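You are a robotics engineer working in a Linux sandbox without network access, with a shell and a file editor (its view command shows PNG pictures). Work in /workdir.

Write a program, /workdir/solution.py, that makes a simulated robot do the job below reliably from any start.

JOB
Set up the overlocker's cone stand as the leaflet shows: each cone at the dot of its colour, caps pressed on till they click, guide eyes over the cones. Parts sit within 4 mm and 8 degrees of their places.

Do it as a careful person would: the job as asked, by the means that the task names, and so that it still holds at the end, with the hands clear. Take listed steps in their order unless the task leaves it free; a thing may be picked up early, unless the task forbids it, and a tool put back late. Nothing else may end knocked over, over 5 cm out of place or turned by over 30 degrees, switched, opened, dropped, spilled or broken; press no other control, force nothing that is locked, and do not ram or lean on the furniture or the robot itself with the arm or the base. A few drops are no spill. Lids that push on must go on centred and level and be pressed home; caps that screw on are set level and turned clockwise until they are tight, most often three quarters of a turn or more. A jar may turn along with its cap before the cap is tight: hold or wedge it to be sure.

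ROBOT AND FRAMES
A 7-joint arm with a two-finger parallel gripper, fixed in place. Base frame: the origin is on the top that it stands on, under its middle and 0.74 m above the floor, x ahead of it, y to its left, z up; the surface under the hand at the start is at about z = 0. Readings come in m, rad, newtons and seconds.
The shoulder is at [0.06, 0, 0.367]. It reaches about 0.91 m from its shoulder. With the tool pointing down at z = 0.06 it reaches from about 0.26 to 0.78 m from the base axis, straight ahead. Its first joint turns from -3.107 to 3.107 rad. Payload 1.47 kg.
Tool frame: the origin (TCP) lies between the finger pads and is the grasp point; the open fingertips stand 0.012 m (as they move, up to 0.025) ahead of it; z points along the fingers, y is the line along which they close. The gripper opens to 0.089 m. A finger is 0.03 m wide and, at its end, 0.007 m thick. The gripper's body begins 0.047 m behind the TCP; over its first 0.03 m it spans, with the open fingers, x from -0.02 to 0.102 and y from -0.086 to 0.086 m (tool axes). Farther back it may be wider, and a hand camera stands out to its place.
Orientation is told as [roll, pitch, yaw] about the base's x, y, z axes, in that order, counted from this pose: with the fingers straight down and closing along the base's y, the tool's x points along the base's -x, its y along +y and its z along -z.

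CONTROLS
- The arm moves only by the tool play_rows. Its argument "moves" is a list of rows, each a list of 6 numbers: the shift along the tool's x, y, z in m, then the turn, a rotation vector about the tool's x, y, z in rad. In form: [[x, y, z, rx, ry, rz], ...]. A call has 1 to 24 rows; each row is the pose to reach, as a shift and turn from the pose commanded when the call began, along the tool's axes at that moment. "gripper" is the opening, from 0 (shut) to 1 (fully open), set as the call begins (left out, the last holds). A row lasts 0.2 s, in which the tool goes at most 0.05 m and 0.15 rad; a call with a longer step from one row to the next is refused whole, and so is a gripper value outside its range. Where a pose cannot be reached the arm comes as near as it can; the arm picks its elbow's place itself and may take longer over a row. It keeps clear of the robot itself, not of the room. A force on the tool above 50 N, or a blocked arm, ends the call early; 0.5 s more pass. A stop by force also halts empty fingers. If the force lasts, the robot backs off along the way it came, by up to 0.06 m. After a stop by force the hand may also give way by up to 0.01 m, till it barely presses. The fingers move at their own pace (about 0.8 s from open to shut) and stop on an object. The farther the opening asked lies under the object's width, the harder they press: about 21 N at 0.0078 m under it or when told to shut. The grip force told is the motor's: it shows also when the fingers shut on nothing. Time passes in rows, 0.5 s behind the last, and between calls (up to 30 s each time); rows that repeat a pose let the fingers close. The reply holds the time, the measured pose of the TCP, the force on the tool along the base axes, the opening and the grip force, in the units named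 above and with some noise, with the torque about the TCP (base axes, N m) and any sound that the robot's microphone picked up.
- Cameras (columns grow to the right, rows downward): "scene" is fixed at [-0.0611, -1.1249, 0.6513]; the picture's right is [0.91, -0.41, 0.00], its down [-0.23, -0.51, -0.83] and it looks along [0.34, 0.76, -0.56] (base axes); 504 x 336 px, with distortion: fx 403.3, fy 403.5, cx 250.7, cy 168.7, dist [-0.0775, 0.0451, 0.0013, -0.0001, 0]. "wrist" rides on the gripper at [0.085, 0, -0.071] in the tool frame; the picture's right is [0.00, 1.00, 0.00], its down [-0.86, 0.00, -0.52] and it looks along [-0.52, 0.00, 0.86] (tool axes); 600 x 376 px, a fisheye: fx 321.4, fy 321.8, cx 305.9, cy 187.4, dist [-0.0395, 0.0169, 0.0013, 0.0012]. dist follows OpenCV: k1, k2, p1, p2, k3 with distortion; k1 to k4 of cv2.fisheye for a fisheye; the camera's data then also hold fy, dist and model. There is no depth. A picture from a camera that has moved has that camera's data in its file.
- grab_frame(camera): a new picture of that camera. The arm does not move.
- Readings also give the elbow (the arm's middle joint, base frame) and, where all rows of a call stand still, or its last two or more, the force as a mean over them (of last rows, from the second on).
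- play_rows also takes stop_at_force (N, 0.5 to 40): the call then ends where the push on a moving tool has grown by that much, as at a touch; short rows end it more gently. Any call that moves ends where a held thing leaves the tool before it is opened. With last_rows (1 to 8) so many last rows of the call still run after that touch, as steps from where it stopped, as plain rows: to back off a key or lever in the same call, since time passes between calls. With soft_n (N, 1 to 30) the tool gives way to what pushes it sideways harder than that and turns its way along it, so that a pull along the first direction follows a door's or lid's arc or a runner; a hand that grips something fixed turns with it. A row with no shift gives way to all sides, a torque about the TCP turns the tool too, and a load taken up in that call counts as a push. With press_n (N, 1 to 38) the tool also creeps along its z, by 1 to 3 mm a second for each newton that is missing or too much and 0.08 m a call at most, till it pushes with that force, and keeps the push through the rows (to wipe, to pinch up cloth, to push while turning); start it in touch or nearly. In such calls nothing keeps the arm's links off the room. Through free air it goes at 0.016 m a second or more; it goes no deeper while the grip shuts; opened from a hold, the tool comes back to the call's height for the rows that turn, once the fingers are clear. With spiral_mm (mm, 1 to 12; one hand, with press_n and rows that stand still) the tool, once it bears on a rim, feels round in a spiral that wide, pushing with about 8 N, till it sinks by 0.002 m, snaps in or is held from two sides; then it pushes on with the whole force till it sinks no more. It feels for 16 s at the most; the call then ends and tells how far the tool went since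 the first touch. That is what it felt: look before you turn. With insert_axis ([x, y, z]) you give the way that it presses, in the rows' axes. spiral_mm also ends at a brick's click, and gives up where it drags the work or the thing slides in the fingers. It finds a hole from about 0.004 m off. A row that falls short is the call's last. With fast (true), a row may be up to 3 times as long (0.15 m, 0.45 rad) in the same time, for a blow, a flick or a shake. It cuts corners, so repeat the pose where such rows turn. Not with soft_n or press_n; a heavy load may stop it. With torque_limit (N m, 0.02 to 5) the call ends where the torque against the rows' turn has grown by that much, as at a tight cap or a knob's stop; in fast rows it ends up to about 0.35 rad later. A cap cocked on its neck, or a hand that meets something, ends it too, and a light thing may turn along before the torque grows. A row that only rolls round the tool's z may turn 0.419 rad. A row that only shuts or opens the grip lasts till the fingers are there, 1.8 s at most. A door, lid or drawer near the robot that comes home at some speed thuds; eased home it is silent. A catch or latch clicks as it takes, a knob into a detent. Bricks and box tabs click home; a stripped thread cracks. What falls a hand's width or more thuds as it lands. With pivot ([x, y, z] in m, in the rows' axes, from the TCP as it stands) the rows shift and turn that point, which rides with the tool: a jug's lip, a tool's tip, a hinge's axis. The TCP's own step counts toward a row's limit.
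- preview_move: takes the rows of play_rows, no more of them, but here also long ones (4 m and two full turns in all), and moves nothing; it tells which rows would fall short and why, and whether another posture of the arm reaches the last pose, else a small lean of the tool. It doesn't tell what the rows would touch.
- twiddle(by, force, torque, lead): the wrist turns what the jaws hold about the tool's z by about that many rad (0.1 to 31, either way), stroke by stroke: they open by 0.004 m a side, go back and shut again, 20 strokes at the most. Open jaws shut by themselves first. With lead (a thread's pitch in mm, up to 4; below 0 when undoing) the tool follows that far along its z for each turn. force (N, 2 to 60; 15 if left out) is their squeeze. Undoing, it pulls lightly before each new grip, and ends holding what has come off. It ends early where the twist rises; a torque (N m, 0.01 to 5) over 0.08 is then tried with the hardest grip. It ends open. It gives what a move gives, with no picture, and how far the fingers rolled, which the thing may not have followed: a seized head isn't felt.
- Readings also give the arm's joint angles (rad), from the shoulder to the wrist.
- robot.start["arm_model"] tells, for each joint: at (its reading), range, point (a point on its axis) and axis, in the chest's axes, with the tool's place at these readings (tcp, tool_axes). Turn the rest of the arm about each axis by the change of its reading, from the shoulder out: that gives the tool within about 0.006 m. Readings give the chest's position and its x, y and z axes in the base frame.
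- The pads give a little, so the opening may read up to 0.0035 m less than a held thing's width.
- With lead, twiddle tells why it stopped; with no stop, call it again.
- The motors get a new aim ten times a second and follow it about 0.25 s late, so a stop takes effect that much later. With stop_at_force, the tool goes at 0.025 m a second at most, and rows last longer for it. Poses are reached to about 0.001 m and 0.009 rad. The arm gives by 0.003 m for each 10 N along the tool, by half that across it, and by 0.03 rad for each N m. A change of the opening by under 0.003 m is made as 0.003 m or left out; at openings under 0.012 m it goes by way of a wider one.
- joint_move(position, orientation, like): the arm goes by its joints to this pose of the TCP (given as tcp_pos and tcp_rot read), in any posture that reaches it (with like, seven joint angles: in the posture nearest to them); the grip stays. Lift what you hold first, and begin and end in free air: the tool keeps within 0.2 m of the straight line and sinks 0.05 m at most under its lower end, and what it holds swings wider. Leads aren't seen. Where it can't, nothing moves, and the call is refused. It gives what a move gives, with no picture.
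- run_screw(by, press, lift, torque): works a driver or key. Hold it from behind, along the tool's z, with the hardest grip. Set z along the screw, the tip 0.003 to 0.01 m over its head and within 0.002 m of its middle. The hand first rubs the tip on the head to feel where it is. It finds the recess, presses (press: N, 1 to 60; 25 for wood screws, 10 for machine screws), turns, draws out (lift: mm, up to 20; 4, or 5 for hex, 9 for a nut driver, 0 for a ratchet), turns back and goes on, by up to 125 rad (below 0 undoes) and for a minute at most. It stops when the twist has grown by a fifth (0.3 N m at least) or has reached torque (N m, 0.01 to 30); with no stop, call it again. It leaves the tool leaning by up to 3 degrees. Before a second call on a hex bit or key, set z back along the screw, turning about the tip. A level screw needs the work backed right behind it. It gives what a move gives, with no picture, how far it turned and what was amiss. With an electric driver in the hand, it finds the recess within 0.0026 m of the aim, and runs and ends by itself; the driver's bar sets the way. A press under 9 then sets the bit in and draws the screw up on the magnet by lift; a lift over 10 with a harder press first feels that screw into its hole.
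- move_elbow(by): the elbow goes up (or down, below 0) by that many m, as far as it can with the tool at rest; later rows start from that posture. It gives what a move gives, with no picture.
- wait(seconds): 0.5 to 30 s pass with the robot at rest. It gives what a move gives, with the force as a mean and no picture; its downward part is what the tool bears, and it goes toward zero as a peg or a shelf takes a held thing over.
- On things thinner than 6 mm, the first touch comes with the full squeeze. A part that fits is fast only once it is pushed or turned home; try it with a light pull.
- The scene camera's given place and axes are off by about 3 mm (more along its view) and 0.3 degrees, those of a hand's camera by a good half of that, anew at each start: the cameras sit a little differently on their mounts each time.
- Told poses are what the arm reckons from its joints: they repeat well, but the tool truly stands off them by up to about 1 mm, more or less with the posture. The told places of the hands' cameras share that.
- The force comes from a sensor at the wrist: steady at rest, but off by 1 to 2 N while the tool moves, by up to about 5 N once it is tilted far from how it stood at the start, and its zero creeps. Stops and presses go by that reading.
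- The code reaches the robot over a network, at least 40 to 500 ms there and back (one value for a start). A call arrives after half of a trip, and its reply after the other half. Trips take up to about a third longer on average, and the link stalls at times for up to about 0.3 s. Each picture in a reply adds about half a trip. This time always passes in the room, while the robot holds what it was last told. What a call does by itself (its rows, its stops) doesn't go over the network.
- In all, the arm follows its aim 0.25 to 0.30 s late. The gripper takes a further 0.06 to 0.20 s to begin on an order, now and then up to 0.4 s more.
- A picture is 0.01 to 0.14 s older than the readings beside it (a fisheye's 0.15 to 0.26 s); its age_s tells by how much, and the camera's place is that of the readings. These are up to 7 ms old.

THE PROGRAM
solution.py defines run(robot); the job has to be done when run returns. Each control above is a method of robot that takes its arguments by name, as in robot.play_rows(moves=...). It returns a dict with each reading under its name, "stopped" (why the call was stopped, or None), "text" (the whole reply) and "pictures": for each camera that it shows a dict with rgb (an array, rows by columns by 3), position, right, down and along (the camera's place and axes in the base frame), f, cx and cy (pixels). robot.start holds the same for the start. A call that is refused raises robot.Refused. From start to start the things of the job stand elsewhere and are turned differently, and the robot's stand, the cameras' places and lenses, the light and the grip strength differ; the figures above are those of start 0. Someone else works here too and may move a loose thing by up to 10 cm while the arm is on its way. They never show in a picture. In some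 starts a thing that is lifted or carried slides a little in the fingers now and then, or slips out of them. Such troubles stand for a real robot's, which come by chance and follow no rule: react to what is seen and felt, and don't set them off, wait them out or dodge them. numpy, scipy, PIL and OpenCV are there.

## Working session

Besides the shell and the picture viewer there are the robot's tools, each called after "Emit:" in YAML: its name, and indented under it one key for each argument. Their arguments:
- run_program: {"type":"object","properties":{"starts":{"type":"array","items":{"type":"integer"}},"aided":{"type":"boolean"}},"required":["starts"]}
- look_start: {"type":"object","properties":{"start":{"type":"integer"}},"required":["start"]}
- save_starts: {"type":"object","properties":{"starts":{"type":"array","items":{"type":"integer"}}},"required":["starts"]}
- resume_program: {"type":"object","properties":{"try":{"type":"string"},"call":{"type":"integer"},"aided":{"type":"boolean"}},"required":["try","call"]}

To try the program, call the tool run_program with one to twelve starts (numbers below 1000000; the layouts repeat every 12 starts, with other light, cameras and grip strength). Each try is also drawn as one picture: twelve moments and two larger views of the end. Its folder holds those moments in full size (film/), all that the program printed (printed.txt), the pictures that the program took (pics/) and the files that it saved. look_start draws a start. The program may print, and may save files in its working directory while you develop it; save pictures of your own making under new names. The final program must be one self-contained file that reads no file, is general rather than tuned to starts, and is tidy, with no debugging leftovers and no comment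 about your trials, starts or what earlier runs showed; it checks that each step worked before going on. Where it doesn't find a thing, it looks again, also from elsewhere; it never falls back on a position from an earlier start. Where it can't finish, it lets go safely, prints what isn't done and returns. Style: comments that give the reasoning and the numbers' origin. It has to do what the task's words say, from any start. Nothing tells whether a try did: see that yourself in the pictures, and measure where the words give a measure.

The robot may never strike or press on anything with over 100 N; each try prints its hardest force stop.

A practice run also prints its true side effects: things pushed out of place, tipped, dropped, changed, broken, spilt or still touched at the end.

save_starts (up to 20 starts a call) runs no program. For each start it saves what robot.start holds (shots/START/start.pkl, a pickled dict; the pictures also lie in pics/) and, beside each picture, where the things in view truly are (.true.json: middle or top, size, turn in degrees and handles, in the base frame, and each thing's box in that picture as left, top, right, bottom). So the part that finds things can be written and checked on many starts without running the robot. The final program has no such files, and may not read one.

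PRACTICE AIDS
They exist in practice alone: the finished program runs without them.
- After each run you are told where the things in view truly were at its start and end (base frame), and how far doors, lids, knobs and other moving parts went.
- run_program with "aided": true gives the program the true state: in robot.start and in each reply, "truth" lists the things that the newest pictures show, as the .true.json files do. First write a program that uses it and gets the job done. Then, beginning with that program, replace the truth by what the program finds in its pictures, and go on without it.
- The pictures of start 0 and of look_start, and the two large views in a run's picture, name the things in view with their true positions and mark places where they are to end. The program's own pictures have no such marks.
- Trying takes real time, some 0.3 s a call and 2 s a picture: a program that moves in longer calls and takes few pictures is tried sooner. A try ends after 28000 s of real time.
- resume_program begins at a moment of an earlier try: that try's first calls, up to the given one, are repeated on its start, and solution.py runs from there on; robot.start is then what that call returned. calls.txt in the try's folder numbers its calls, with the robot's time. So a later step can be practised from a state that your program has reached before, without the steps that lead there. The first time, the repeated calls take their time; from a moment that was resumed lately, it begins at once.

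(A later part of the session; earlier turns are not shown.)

View /workdir/dev/v.png

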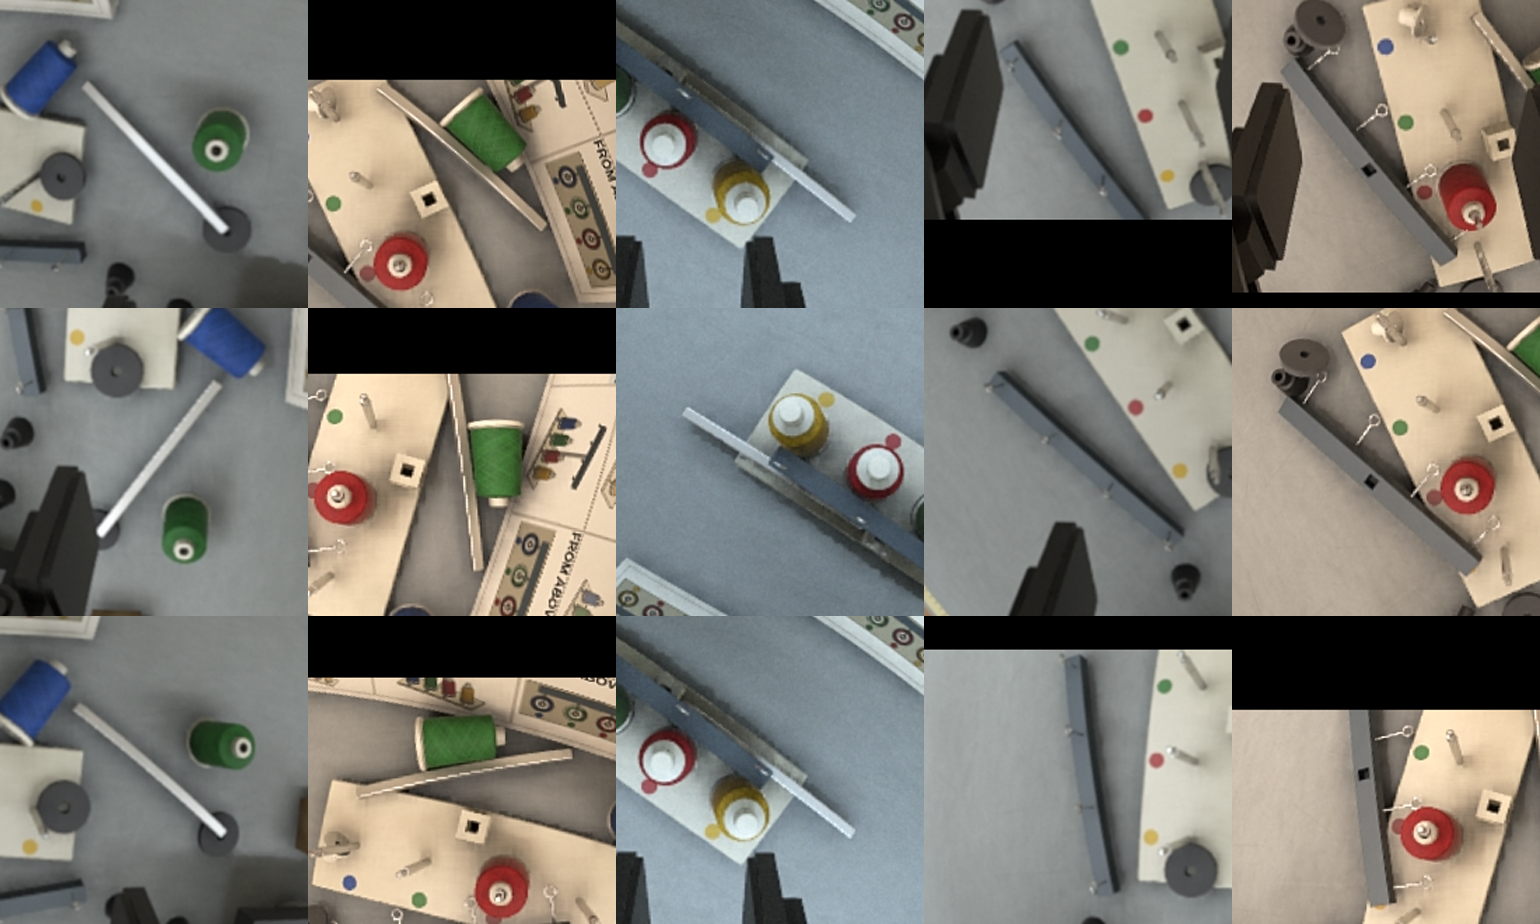

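```bash
cd /workdir && cat dev/build.sh && wc -l src/*.py && ls && ls dev && cat src/10_geometry.py src/20_shapes.py
```

```text
#!/bin/sh
cd /workdir && cat src/*.py dev/tail_log.py > solution.py && python3 -m py_compile solution.py && rm -rf __pycache__ && wc solution.py
  204 src/10_geometry.py
   78 src/20_shapes.py
  195 src/30_camera.py
   85 src/35_spotting.py
  129 src/40_kinematics.py
   88 src/50_arm.py
  221 src/60_bench.py
  118 src/70_planning.py
  372 src/80_job.py
 1490 total
dev
pics
runs
shots
solution.py
src
start0
base.py
bench0.pkl
bench1.pkl
bench10.pkl
bench11.pkl
bench2.pkl
bench3.pkl
bench4.pkl
bench5.pkl
bench6.pkl
bench7.pkl
bench8.pkl
bench9.pkl
build.sh
cache
calib.pkl
calib.py
cam.py
colours.py
crop.py
ctx.sh
d_cap.png
d_cone.png
d_holder.png
d_pad.png
data.py
dims.py
exp_drop.py
exp_job.py
exp_survey.py
iktest.py
kin.py
lib.py
mont.py
o1.txt
o2.txt
replay.py
scene0.png
scene_all.png
seg.sh
src_run008
src_run009
stands.pkl
sub.py
summ.py
t_det.py
t_drop.py
t_hand.py
t_leaf.py
t_leaf2.py
t_miss.py
t_parts.py
t_plan.py
t_seat.py
t_show.py
t_slide.py
t_spot.py
tail_log.py
v.png
v2.png
wrist0.png
wrist_all.png
import contextlib
import heapq
import itertools

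import cv2
import numpy as np
from scipy import ndimage
from scipy.spatial.transform import Rotation

UP = np.array([0.0, 0.0, 1.0])


# ---------------------------------------------------------------- poses (4 x 4 matrices)

def pose(position=(0, 0, 0), rotation=np.eye(3)):
    out = np.eye(4)
    out[:3, :3], out[:3, 3] = rotation, position
    return out


def inverse(a):
    return pose(-a[:3, :3].T @ a[:3, 3], a[:3, :3].T)


def apply(a, points):
    return np.asarray(points, float) @ a[:3, :3].T + a[:3, 3]


def shifted(a, by):
    return pose(a[:3, 3] + by, a[:3, :3])


def turn(x=0.0, y=0.0, z=0.0):
    return Rotation.from_rotvec([x, y, z]).as_matrix()


def rotvec(rotation):
    return Rotation.from_matrix(rotation).as_rotvec()


def gap(a, b):
    """Distance and angle between two poses."""
    return np.linalg.norm(a[:3, 3] - b[:3, 3]), np.linalg.norm(rotvec(a[:3, :3].T @ b[:3, :3]))


def wrap(angle, period=2 * np.pi):
    return (angle + period / 2) % period - period / 2


def heading(vector):
    return np.arctan2(vector[1], vector[0])


def unit(vector):
    return vector / (np.linalg.norm(vector, axis=-1, keepdims=True) + 1e-12)


def lean_of(a):
    """Angle between the z axis of a pose and the vertical."""
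    return np.arccos(np.clip(a[2, 2], -1, 1))


# ---------------------------------------------------------------- solids

def circle(centre, radius, spacing):
    """Points and tangents along a level circle."""
    count = int(np.clip(2 * np.pi * radius / spacing, 10, 72))
    angle = (np.arange(count) + 0.5) * 2 * np.pi / count
    out = np.c_[np.cos(angle), np.sin(angle), 0 * angle]
    return np.asarray(centre) + radius * out, np.cross(UP, out)


def line(a, b, spacing):
    """Points and tangents along a straight edge, short of its ends, where edges blur together."""
    a, b = np.asarray(a, float), np.asarray(b, float)
    count = int(np.clip(np.linalg.norm(b - a) / spacing, 2, 50))
    share = (np.arange(count) + 1.0) / (count + 1)
    return a + share[:, None] * (b - a), np.tile(unit(b - a), (count, 1))


class Round:
    """A cylinder or cut cone along z. `rims` says which of its two rims show as clean edges; a `domed` top
    shows one only on its far side, against what lies behind."""

    def __init__(self, z0, z1, r0, r1=None, at=(0.0, 0.0), rims=(True, True), domed=False):
        self.z0, self.z1, self.r0, self.r1 = z0, z1, r0, r0 if r1 is None else r1
        self.at, self.rims, self.domed = np.array([at[0], at[1], 0.0]), rims, domed
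        self.slope = (self.r1 - self.r0) / (z1 - z0)

    def edges(self, eye, spacing):
        ends = ((self.z0, self.r0), (self.z1, self.r1))
        found = [circle(self.at + z * UP, r, spacing) for (z, r), shows in zip(ends, self.rims) if shows]
        eye = eye - self.at
        cosine = (self.r0 + self.slope * (eye[2] - self.z0)) / (np.hypot(eye[0], eye[1]) + 1e-9)
        if self.domed:
            points, tangents = found.pop()
            far = unit((points - self.at)[:, :2]) @ unit(eye[:2]) < cosine
            found.append((points[far], tangents[far]))
        if abs(cosine) < 1 and self.z1 - self.z0 > 2 * spacing:
            for angle in heading(eye) + np.array([-1, 1]) * np.arccos(cosine):
                out = np.array([np.cos(angle), np.sin(angle), 0])
                found.append(line(*(self.at + z * UP + r * out for z, r in ends), spacing))
        return found

    def blocks(self, start, way, grow):
        """Which of the segments start + t * way, 0 < t < 1, pass through the solid."""
        start = start - self.at
        rise = np.where(np.abs(way[:, 2]) < 1e-9, 1e-9, way[:, 2])
        ends = (np.array([[self.z0 - grow], [self.z1 + grow]]) - start[:, 2]) / rise
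        first, last = np.maximum(ends.min(0), 0), np.minimum(ends.max(0), 1)
        radius, widening = self.r0 + grow + self.slope * (start[:, 2] - self.z0), self.slope * way[:, 2]
        a = (way[:, :2] ** 2).sum(1) - widening ** 2
        b = (start[:, :2] * way[:, :2]).sum(1) - radius * widening
        c = (start[:, :2] ** 2).sum(1) - radius ** 2
        t = np.array([first, last, np.clip(-b / np.where(np.abs(a) < 1e-12, 1e-12, a), first, last)])
        return (first < last) & ((a * t * t + 2 * b * t + c).min(0) < 0)

    def distance(self, points):
        points = points - self.at
        z = points[..., 2]
        radius = self.r0 + self.slope * (np.clip(z, self.z0, self.z1) - self.z0)
        side, end = np.hypot(points[..., 0], points[..., 1]) - radius, np.maximum(self.z0 - z, z - self.z1)
        return np.hypot(np.maximum(side, 0), np.maximum(end, 0)) + np.minimum(np.maximum(side, end), 0)

    def skin(self, spacing):
        count = max(2, int((self.z1 - self.z0) / spacing) + 1)
        rings = zip(np.linspace(self.z0, self.z1, count), np.linspace(self.r0, self.r1, count))
        return np.vstack([circle(self.at + z * UP, r, spacing)[0] for z, r in rings])


class Box:
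    """A box between two corners. `foot` says whether its four lower edges show cleanly."""

    def __init__(self, low, high, foot=True):
        self.low, self.high, self.foot = np.minimum(low, high), np.maximum(low, high), foot

    def edges(self, eye, spacing):
        found = []
        for axis, a, b in itertools.product(range(3), (self.low, self.high), (self.low, self.high)):
            ends = np.array([self.low, self.high])
            ends[:, (axis + 1) % 3], ends[:, (axis + 2) % 3] = a[(axis + 1) % 3], b[(axis + 2) % 3]
            if self.foot or ends[1, 2] > self.low[2]:
                found.append(line(*ends, spacing))
        return found

    def blocks(self, start, way, grow):
        way = np.where(np.abs(way) < 1e-9, 1e-9, way)
        ends = np.array([(self.low - grow - start) / way, (self.high + grow - start) / way])
        return np.maximum(ends.min(0).max(1), 0) < np.minimum(ends.max(0).min(1), 1)

    def distance(self, points):
        out = np.maximum(self.low - points, points - self.high)
        return np.linalg.norm(np.maximum(out, 0), axis=-1) + np.minimum(out.max(-1), 0)

    def skin(self, spacing):
        axes = [np.linspace(a, b, max(2, int(np.ceil((b - a) / spacing)) + 1)) for a, b in zip(self.low, self.high)]
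        points = np.stack(np.meshgrid(*axes), -1).reshape(-1, 3)
        return points[self.distance(points) > -1e-9]


class Shape:
    """Solids, and flat marks on them: (centre, radius or half side, is it round)."""

    def __init__(self, solids, marks=(), unseen=()):
        self.solids, self.marks, self.unseen = list(solids), list(marks), list(unseen)
        self.skin = np.vstack([solid.skin(0.008) for solid in self.solids + self.unseen])
        self.centre = (self.skin.min(0) + self.skin.max(0)) / 2
        self.radius = np.linalg.norm(self.skin - self.centre, axis=1).max()

    def edges(self, eye, spacing):
        """Points and tangents of the edges that the shape does not itself hide from the eye."""
        found = [edge for solid in self.solids for edge in solid.edges(eye, spacing)]
        for centre, size, is_round in self.marks:
            if is_round:
                found.append(circle(centre, size, spacing / 2))
            else:
                corners = np.asarray(centre) + size * np.array([[1, 1, 0], [-1, 1, 0], [-1, -1, 0], [1, -1, 0]])
                found += [line(corners[i - 1], corners[i], spacing / 2) for i in range(4)]
        points, tangents = (np.vstack(column) for column in zip(*found))
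        # The sight line starts 1 mm off the edge and the solids are shrunk a hair, so no edge hides itself.
        start = points + 0.001 * unit(eye - points)
        shown = ~np.any([solid.blocks(start, eye - start, -0.00005) for solid in self.solids], 0)
        return points[shown], tangents[shown]

    def blocks(self, start, way, grow):
        return np.any([solid.blocks(start, way, grow) for solid in self.solids + self.unseen], 0)

    def distance(self, points):
        return np.min([solid.distance(points) for solid in self.solids + self.unseen], 0)


def hidden(points, eye, blockers, grow):
    """Which points are hidden from the eye by any of the (shape, pose) pairs, grown by a margin."""
    out = np.zeros(len(points), bool)
    way = eye - points
    for shape, where in blockers:
        to_centre = apply(where, shape.centre) - points
        along = np.clip((to_centre * way).sum(1) / (way * way).sum(1), 0, 1)
        near = np.linalg.norm(to_centre - along[:, None] * way, axis=1) < shape.radius + grow
        if near.any():
            out[near] |= shape.blocks(apply(inverse(where), points[near]), way[near] @ where[:3, :3], grow)
    return out


# ---------------------------------------------------------------- the kit
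# Sizes come from fitting these shapes to close pictures of the parts (good to about 0.3 mm). Each part has
# its origin in the middle of its foot. The stand's origin is on the table under the middle of the pin row,
# with x along the row and y towards the mast's socket.

PIN_X = (-0.108, -0.036, 0.036, 0.108)
PLATE_TOP, PIN_SHOULDER, PIN_TOP = 0.0142, 0.0991, 0.1151
DOT_Y, DOT_RADIUS = -0.0365, 0.0072
SOCKET_Y, SOCKET_TOP = 0.042, 0.046
CAP_HEIGHT, MAST_LENGTH, MAST_REST, BLOCK_TOP = 0.02, 0.2, 0.006, 0.03

STAND = Shape(
    [Box((-0.1497, -0.048, 0.003), (0.1497, 0.0573, 0.0129), foot=False),
     Box((-0.012, SOCKET_Y - 0.012, PLATE_TOP), (0.012, SOCKET_Y + 0.012, SOCKET_TOP))]
    + [solid for x in PIN_X for solid in (
        Round(PLATE_TOP, PIN_SHOULDER, 0.0037, at=(x, 0)),
        Round(PIN_SHOULDER, PIN_TOP - 0.001, 0.00257, at=(x, 0), rims=(False, False)),
        Round(PIN_TOP - 0.001, PIN_TOP, 0.00257, 0.0016, at=(x, 0), rims=(False, True)))],
    [((0, SOCKET_Y, SOCKET_TOP), 0.0051, False)] + [((x, DOT_Y, PLATE_TOP), DOT_RADIUS, True) for x in PIN_X])

SHAPES = {
    "pad": Shape([Round(0, 0.0072, 0.0248)], [((0, 0, 0.0078), 0.0041, True)]),
    "holder": Shape([Round(0, 0.0238, 0.0162, 0.0109), Round(0.0238, 0.0378, 0.0077)],
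                    [((0, 0, 0.0378), 0.0041, True)]),
    "cone": Shape([Round(0, 0.0042, 0.0251, rims=(False, True)),
                   Round(0.0042, 0.0644, 0.0227, 0.0204, rims=(False, True), domed=True),
                   Round(0.0644, 0.0683, 0.0194, 0.0084, rims=(False, False)), Round(0.0683, 0.0756, 0.0084)],
                  [((0, 0, 0.0756), 0.0045, True)]),
    "cap": Shape([Round(0, 0.0024, 0.015), Round(0.0024, 0.019, 0.008, rims=(False, False)),
                  Round(0.019, CAP_HEIGHT, 0.008, 0.0074, rims=(False, True))]),
    "mast": Shape([Box((-0.0048, -0.0048, 0), (0.0048, 0.0048, MAST_LENGTH))]),
    # The wire eyes reach 42 mm towards -y, like the pins from the socket; their rings are too thin to fit.
    "bar": Shape([Box((-0.1216, -0.0099, 0), (0.1216, 0.0099, 0.0177), foot=False)]
                 + [Box((x - 0.001, -0.035, 0.013), (x + 0.001, -0.0099, 0.0145), foot=False) for x in PIN_X],
                 unseen=[Round(0.013, 0.015, 0.007, at=(x, -SOCKET_Y)) for x in PIN_X]),
    "block": Shape([Box((-0.03, -0.03, 0), (0.03, 0.03, BLOCK_TOP), foot=False)]),
}
# The leaflet is an A3 card that leans back by 30 degrees; its origin is the middle of its lower edge. Its
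# place is found to about 8 mm, so the hand keeps clear of a slab that much larger.
LEAFLET_LEAN = 0.52
LEAFLET = Shape([Box((-0.21, 0, 0), (0.21, 0.001, 0.297))], unseen=[Box((-0.218, -0.006, 0), (0.218, 0.04, 0.305))])

# ---------------------------------------------------------------- the robot's own shape

AXIS = np.array([0.06, 0.0, 0.0])
# The black board that the arm stands on, its pedestal, the arm's column and the pole behind it.
MOUNT = Shape([Box((-0.137, -0.130, 0.066), (0.135, 0.177, 0.108)), Round(0, 0.066, 0.118),
               Round(0.108, 0.122, 0.064, at=AXIS), Round(0.122, 0.42, 0.05, at=AXIS),
               Round(0.108, 1.2, 0.04, at=(-0.1, 0.14))])
FULL_OPENING = 0.0889
CAMERA_AT, CAMERA_LOOKS = np.array([0.085, 0, -0.071]), unit(np.array([-0.516, 0, 0.856]))


def fingertip(opening):
    """How far the fingertips stand ahead of the TCP: they swing on 55 mm links, upright at a 17.8 mm gap."""
    return np.sqrt(0.055 ** 2 - (opening / 2 - 0.0089) ** 2) - 0.03


def fingers(opening):
    """Both fingers with their links, in the tool frame."""
    half, tip = opening / 2, fingertip(opening)
    spans = ((0.016, half, half + 0.007, tip - 0.039, tip),
             (0.012, half, half + 0.011, tip - 0.039, tip - 0.014),
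             (0.016, half + 0.003, half + 0.020, tip - 0.055, tip - 0.037),
             (0.016, min(0.014, half), half + 0.012, -0.08, tip - 0.05),
             (0.009, half + 0.003, half + 0.034, tip - 0.068, tip - 0.047),
             (0.007, 0.03, half + 0.042, -0.098, tip - 0.062))
    return Shape([Box((-x, side * y0, z0), (x, side * y1, z1)) for x, y0, y1, z0, z1 in spans for side in (-1, 1)])


# Palm, housing, wrist, the box on the hand's back, and the camera with its strut (tool frame).
HAND = Shape([Box((-0.021, -0.04, -0.08), (0.021, 0.04, -0.047)), Box((-0.03, -0.048, -0.11), (0.03, 0.048, -0.075)),
              Box((-0.037, -0.048, -0.15), (0.037, 0.048, -0.1)), Round(-0.25, -0.15, 0.042),
              Box((-0.057, -0.02, -0.128), (-0.03, 0.02, -0.082)),
              Box((0.073, -0.013, -0.1), (0.106, 0.013, -0.064)),
              Box((0.03, -0.006, -0.14), (0.06, 0.006, -0.108)), Box((0.055, -0.006, -0.12), (0.085, 0.006, -0.088))])
```

```bash
cd /workdir && cat src/30_camera.py src/35_spotting.py
```

```text
# ---------------------------------------------------------------- pictures

class View:
    """One picture with its camera, and the (shape, pose) pairs of the hand that stand in it."""

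    def __init__(self, picture, hand=()):
        left, _, right = np.linalg.svd(np.array([picture["right"], picture["down"], picture["along"]], float).T)
        self.told = pose(picture["position"], left @ right)
        self.pose = self.told
        self.focal = np.array([picture["f"], picture.get("fy", picture["f"])], float)
        self.middle = np.array([picture["cx"], picture["cy"]], float)
        self.dist = np.array(picture.get("dist", np.zeros(5)), float)
        self.fisheye = picture.get("model") == "fisheye"
        self.rgb = np.asarray(picture["rgb"], np.float32)
        self.smooth = cv2.GaussianBlur(self.rgb, (0, 0), 0.6)
        # Brightness, red against green and blue against green, as logarithms: the difference between two
        # neighbouring places then depends neither on the light nor on the camera's colour cast.
        self.tones = np.log(self.smooth + 6) @ np.float32([[1 / 3, 1, 0], [1 / 3, -1, -1], [1 / 3, 0, 1]])
        self.size = np.array(self.rgb.shape[1::-1])
        self.hand = list(hand)
        # Grain: the median size of what a light blur takes away; edges are too few to count in it.
        self.grain = float(np.median(np.abs(self.rgb - cv2.GaussianBlur(self.rgb, (0, 0), 1.2))))

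    @property
    def eye(self):
        return self.pose[:3, 3]

    def _bend(self, angle):
        k = self.dist
        return 1 + k[0] * angle ** 2 + k[1] * angle ** 4 + k[2] * angle ** 6 + k[3] * angle ** 8

    def project(self, points):
        x, y, z = np.moveaxis((np.asarray(points, float) - self.eye) @ self.pose[:3, :3], -1, 0)
        if self.fisheye:
            radius = np.hypot(x, y) + 1e-12
            angle = np.minimum(np.arctan2(radius, z), 1.5)
            flat = np.stack([x, y], -1) * (angle * self._bend(angle) / radius)[..., None]
        else:
            x, y = np.clip([x, y] / np.maximum(z, 1e-6), -2, 2)
            k1, k2, p1, p2, k3 = self.dist
            r2 = x * x + y * y
            gain = 1 + k1 * r2 + k2 * r2 ** 2 + k3 * r2 ** 3
            flat = np.stack([x * gain + 2 * p1 * x * y + p2 * (r2 + 2 * x * x),
                             y * gain + p1 * (r2 + 2 * y * y) + 2 * p2 * x * y], -1)
        return flat * self.focal + self.middle

    def rays(self, pixels):
        flat = (np.asarray(pixels, float) - self.middle) / self.focal
        if self.fisheye:
            bent = np.linalg.norm(flat, axis=-1, keepdims=True) + 1e-12
            angle = bent
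            for _ in range(8):
                angle = bent / self._bend(angle)
            local = np.concatenate([flat / bent * np.sin(angle), np.cos(angle)], -1)
        else:
            straight = cv2.undistortPoints(flat.reshape(-1, 1, 2), np.eye(3), self.dist).reshape(flat.shape)
            local = unit(np.concatenate([straight, np.ones_like(flat[..., :1])], -1))
        return local @ self.pose[:3, :3].T

    def on_level(self, pixels, z):
        """Where the pixels' rays meet the level plane at height z."""
        rays = self.rays(pixels)
        return self.eye + rays * ((z - self.eye[2]) / np.minimum(rays[..., 2], -1e-3))[..., None]

    def within(self, pixels, border=4):
        return np.all((pixels > border) & (pixels < self.size - 1 - border), -1)

    def colours(self, pixels, image=None):
        pixels = np.asarray(pixels, np.float32)
        flat = pixels.reshape(-1, pixels.shape[-2], 2)
        out = cv2.remap(self.smooth if image is None else image, flat, None, cv2.INTER_LINEAR,
                        borderMode=cv2.BORDER_REPLICATE)
        return out.reshape(*pixels.shape[:-1], -1)

    def tone(self, points):
        return self.colours(self.project(points), self.tones)

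    def shows(self, points, blockers=(), grow=0.001):
        """Which points lie in the picture with nothing known in front of them."""
        shown = self.within(self.project(points))
        # The camera sits up to 2.5 mm off its told place on the hand, so the fingers get that margin.
        shown[shown] = ~(hidden(points[shown], self.eye, self.hand, 0.0025)
                         | hidden(points[shown], self.eye, blockers, grow))
        return shown


# ---------------------------------------------------------------- fitting a shape to the edges in pictures

class Outline:
    """The visible edge points of a shape at a pose in one view, with their normals in the picture."""

    def __init__(self, view, shape, where, blockers):
        self.pixel = np.linalg.norm(apply(where, shape.centre) - view.eye) / view.focal[0]
        points, tangents = shape.edges(apply(inverse(where), view.eye), 3 * self.pixel)
        self.all = len(points)
        shown = view.shows(apply(where, points), blockers)
        self.view, self.local = view, points[shown]
        self.points = apply(where, self.local)
        self.pixels = view.project(self.points)
        self.along = unit(view.project(self.points + 1e-4 * tangents[shown] @ where[:3, :3].T) - self.pixels)
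        self.normals = self.along[:, ::-1] * [1, -1]

    def contrast(self, offsets):
        """Colour change per pixel across each edge point, at these offsets along its normal."""
        at = self.pixels[:, None] + offsets[:, None] * self.normals[:, None]
        step, side = 0.6 * self.normals[:, None], self.along[:, None]
        change = sum(self.view.colours(at + step + k * side) - self.view.colours(at - step + k * side)
                     for k in (-1, 0, 1))
        return np.sqrt((change ** 2).mean(-1)) / 3.6

    def trust(self, contrast):
        """0 for what grain or soft shading gives, near 1 for a plain edge."""
        floor = 1.0 + 0.6 * self.view.grain
        return np.clip((contrast - floor) / (contrast + 2 * floor), 0, 1)

    def nearest_edges(self, reach):
        """For each point the offset to the likeliest edge within reach, and the trust in it."""
        offsets = np.arange(-reach - 0.5, reach + 0.51, 0.5)
        contrast = self.contrast(offsets)
        before, here, after = contrast[:, :-2], contrast[:, 1:-1], contrast[:, 2:]
        merit = self.trust(here) * ((here >= before) & (here > after)) * np.exp(-(offsets[1:-1] / reach) ** 2)
        rows, best = np.arange(len(merit)), merit.argmax(1)
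        before, here, after = before[rows, best], here[rows, best], after[rows, best]
        fine = np.clip(0.5 * (before - after) / np.minimum(before - 2 * here + after, -1e-6), -0.5, 0.5)
        return offsets[best + 1] + 0.5 * fine, self.trust(here) * (merit[rows, best] > 0)

    def best_shift(self, moves):
        """Of these small shifts of the whole shape, the one that lays most of the outline on edges."""
        pixels = self.view.project(self.points + moves[:, None])
        step = 0.8 * self.normals
        change = self.view.colours(pixels + step) - self.view.colours(pixels - step)
        return self.trust(np.sqrt((change ** 2).mean(-1)) / 1.6).sum(1)


class Fit:
    """A fitted pose. `support` is the share of the visible outline that lies on edges, `seen` the share of
    the outline that is visible, `spread` the covariance of shift and turn (base axes)."""

    def __init__(self, where, support=0.0, seen=0.0, spread=np.eye(6)):
        self.pose, self.support, self.seen, self.spread = where, support, seen, spread


def search(views, shape, guess, blockers, moves):
    """The guess, shifted by the one of `moves` that suits the pictures best."""
    outlines = [Outline(view, shape, guess, blockers) for view in views]
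    score = sum(outline.best_shift(moves) for outline in outlines if len(outline.points))
    return shifted(guess, moves[np.argmax(score)]) if np.ndim(score) else guess


def grid(reach, step, a=(1, 0, 0), b=(0, 1, 0)):
    ticks = np.arange(-round(reach / step), round(reach / step) + 1) * step
    return np.array([i * np.asarray(a, float) + j * np.asarray(b, float) for i in ticks for j in ticks])


def fit(views, shape, guess, doubt, blockers=(), reaches=(4, 3, 2, 2, 1.5), axes=np.eye(3), pivot=(0, 0, 0)):
    """Gauss-Newton fit of the pose to the edges. `doubt` holds the standard deviations of the guess, as the
    shift of the shape's point `pivot` and the turn, both along `axes`; a tiny one locks that freedom."""
    frame = np.kron(np.eye(2), axes)
    frame[3:, :3] = np.cross(np.eye(3), guess[:3, :3] @ pivot) @ axes
    stiffness = frame @ np.diag(np.asarray(doubt, float) ** -2) @ frame.T
    where, result = guess, Fit(guess)
    for reach in reaches:
        slopes, misses, trusts, plays, total = [], [], [], [], 0
        for view in views:
            outline = Outline(view, shape, where, blockers)
            total += outline.all
            if len(outline.points) < 4:
                continue
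            # Close up, the shapes' own error of 0.6 mm is more than a pixel.
            play = max(1.0, 0.0006 / outline.pixel)
            miss, trust = outline.nearest_edges(np.round(2 * reach * play) / 2)
            by_shift = np.stack([((view.project(outline.points + 1e-5 * axis) - outline.pixels)
                                  * outline.normals).sum(1) / 1e-5 for axis in np.eye(3)], 1)
            slopes.append(np.c_[by_shift, np.cross(outline.points - where[:3, 3], by_shift)])
            misses.append(miss)
            trusts.append(trust)
            plays.append(np.full(len(miss), play))
        if not slopes:
            return Fit(where)
        play, trust = np.concatenate(plays), np.concatenate(trusts)
        slope, miss = np.vstack(slopes) / play[:, None], np.concatenate(misses) / play
        off = np.r_[where[:3, 3] - guess[:3, 3], rotvec(where[:3, :3] @ guess[:3, :3].T)]
        step = np.zeros(6)
        for _ in range(5):
            # Edges are found to 0.25 px, but neighbours err alike: all points together count as 40 at most.
            weight = trust / (1 + ((miss - slope @ step) / (0.3 * reach)) ** 2) ** 2
            weight *= min(1, 40 / (weight.sum() + 1e-9)) / 0.25 ** 2
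            normal = slope.T @ (slope * weight[:, None]) + stiffness
            step = np.linalg.solve(normal, slope.T @ (weight * miss) - stiffness @ off)
        where = pose(where[:3, 3] + step[:3], turn(*step[3:]) @ where[:3, :3])
        support = np.mean((trust > 0.1) & (np.abs(miss - slope @ step) < 1.0))
        result = Fit(where, support, len(miss) / total, np.linalg.inv(normal))
    return result


# ---------------------------------------------------------------- spotting things on the table

class Look:
    """How a thing stands out from the table: pairs of points on it and beside it (its own x and y, at the
    height `level`), and the step in tone between them with its tolerance. With no step, any strong colour."""

    def __init__(self, level, inner, outer, step=None, tolerance=None, yaws=(0.0,)):
        self.level, self.inner, self.outer = level, np.array(inner, float), np.array(outer, float)
        self.step, self.tolerance, self.yaws = step, tolerance, yaws

    @classmethod
    def disc(cls, level, inner, outer, *tone):
        spokes = circle((0, 0, 0), 1, 0.5)[0]
        return cls(level, inner * spokes, outer * spokes, *tone)

    @classmethod
    def slab(cls, level, inner, outer, *tone):
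        """From the half sizes of a rectangle on the thing and one around it; tried at every 4 degrees."""
        spots = [(x, side, 0) for x in np.linspace(-1, 1, 6) for side in (-1, 1)]
        ends = [(-1, 0, 0), (1, 0, 0)] * 2
        return cls(level, np.multiply(spots + ends, (*inner, 0)),
                   np.vstack([np.multiply(spots, (inner[0], outer[1], 0)), np.multiply(ends, (*outer, 0))]),
                   *tone, np.radians(np.arange(0, 180, 4)))

    def likeness(self, step):
        if self.step is None:
            return np.clip((np.hypot(step[..., 1], step[..., 2]) - 0.3) / 0.2, 0, 1)
        miss = (step - np.float32(self.step)) / np.float32(self.tolerance)
        return np.exp(-np.einsum("...i,...i", miss, miss))

    def steps(self, view, where, blockers=()):
        """The steps in tone that the view shows round a thing standing at this pose."""
        inner, outer = (apply(where, points + self.level * UP) for points in (self.inner, self.outer))
        shown = view.shows(inner, blockers) & view.shows(outer, blockers)
        return (view.tone(inner) - view.tone(outer))[shown]

    def step_in(self, views, where, blockers=()):
        """The median of those steps in all the views; not a number if none shows them."""
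        steps = np.vstack([self.steps(view, where, blockers) for view in views])
        return np.median(steps, 0) if len(steps) else np.full(3, np.nan)

    def spot(self, view, middle, reach, cell=0.003, least=0.3):
        """(score, pose) for each place within reach of the middle that looks like the thing."""
        margin = int(np.linalg.norm(self.outer, axis=1).max() / cell) + 2
        ticks = np.arange(-int(reach / cell) - margin, int(reach / cell) + margin + 1) * cell
        places = np.stack(np.meshgrid(middle[0] + ticks, middle[1] + ticks, self.level, indexing="ij"), -1)[:, :, 0]
        pixels = view.project(places)
        tones = view.colours(pixels, view.tones) * view.within(pixels, 0)[..., None]
        count = len(ticks) - 2 * margin

        def moved(by):
            i, j = margin + np.round(by[:2] / cell).astype(int)
            return tones[i:i + count, j:j + count]

        scores = np.array([np.mean([self.likeness(moved(turn(z=yaw) @ a) - moved(turn(z=yaw) @ b))
                                    for a, b in zip(self.inner, self.outer)], 0) for yaw in self.yaws])
        score = ndimage.gaussian_filter(scores.max(0), 1)
        peaks = np.argwhere((score > least) & (score == ndimage.maximum_filter(score, 9)))
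        return [(score[i, j], pose(places[i + margin, j + margin] * [1, 1, 0], turn(z=self.yaws[scores[:, i, j].argmax()])))
                for i, j in peaks]


# The steps are medians over pictures of the kit in varied light; the tolerances cover their scatter.
LOOKS = {
    "stand": Look.slab(0.013, (0.135, 0.04), (0.168, 0.07), (0.36, 0.03, -0.07), (0.25, 0.08, 0.09)),
    "bar": Look.slab(0.012, (0.108, 0), (0.14, 0.024), (-0.18, -0.055, 0.06), (0.3, 0.05, 0.05)),
    "block": Look.disc(0.028, 0.018, 0.055, (0, 0.18, -0.27), (0.35, 0.1, 0.13)),
    "cone": Look.disc(0.035, 0.017, 0.042),
    "pad": Look.disc(0.007, 0.016, 0.033, (-0.46, 0.03, 0.02), (0.2, 0.08, 0.08)),
    "holder": Look.disc(0.014, 0.007, 0.026, (-1.0, 0.02, 0), (0.45, 0.12, 0.12)),
    "cap": Look.disc(0.006, 0.007, 0.022, (0.36, 0.03, -0.04), (0.25, 0.08, 0.08)),
}
DOT, HOLE = Look.disc(PLATE_TOP, 0.003, 0.011), Look.disc(SOCKET_TOP, 0.002, 0.009)


def hue_of(step):
    """The hue of a step in tone, as an angle. Dots and thread give steps of 0.5 or more, grey things none."""
    return heading(step[1:]) if np.hypot(*step[1:]) > 0.2 else np.nan


def same_hue(a, b):
    """A cone's hue is within 10 degrees of its dot's, and the four colours are at least 60 degrees apart."""
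    return abs(wrap(a - b)) < 0.5
```

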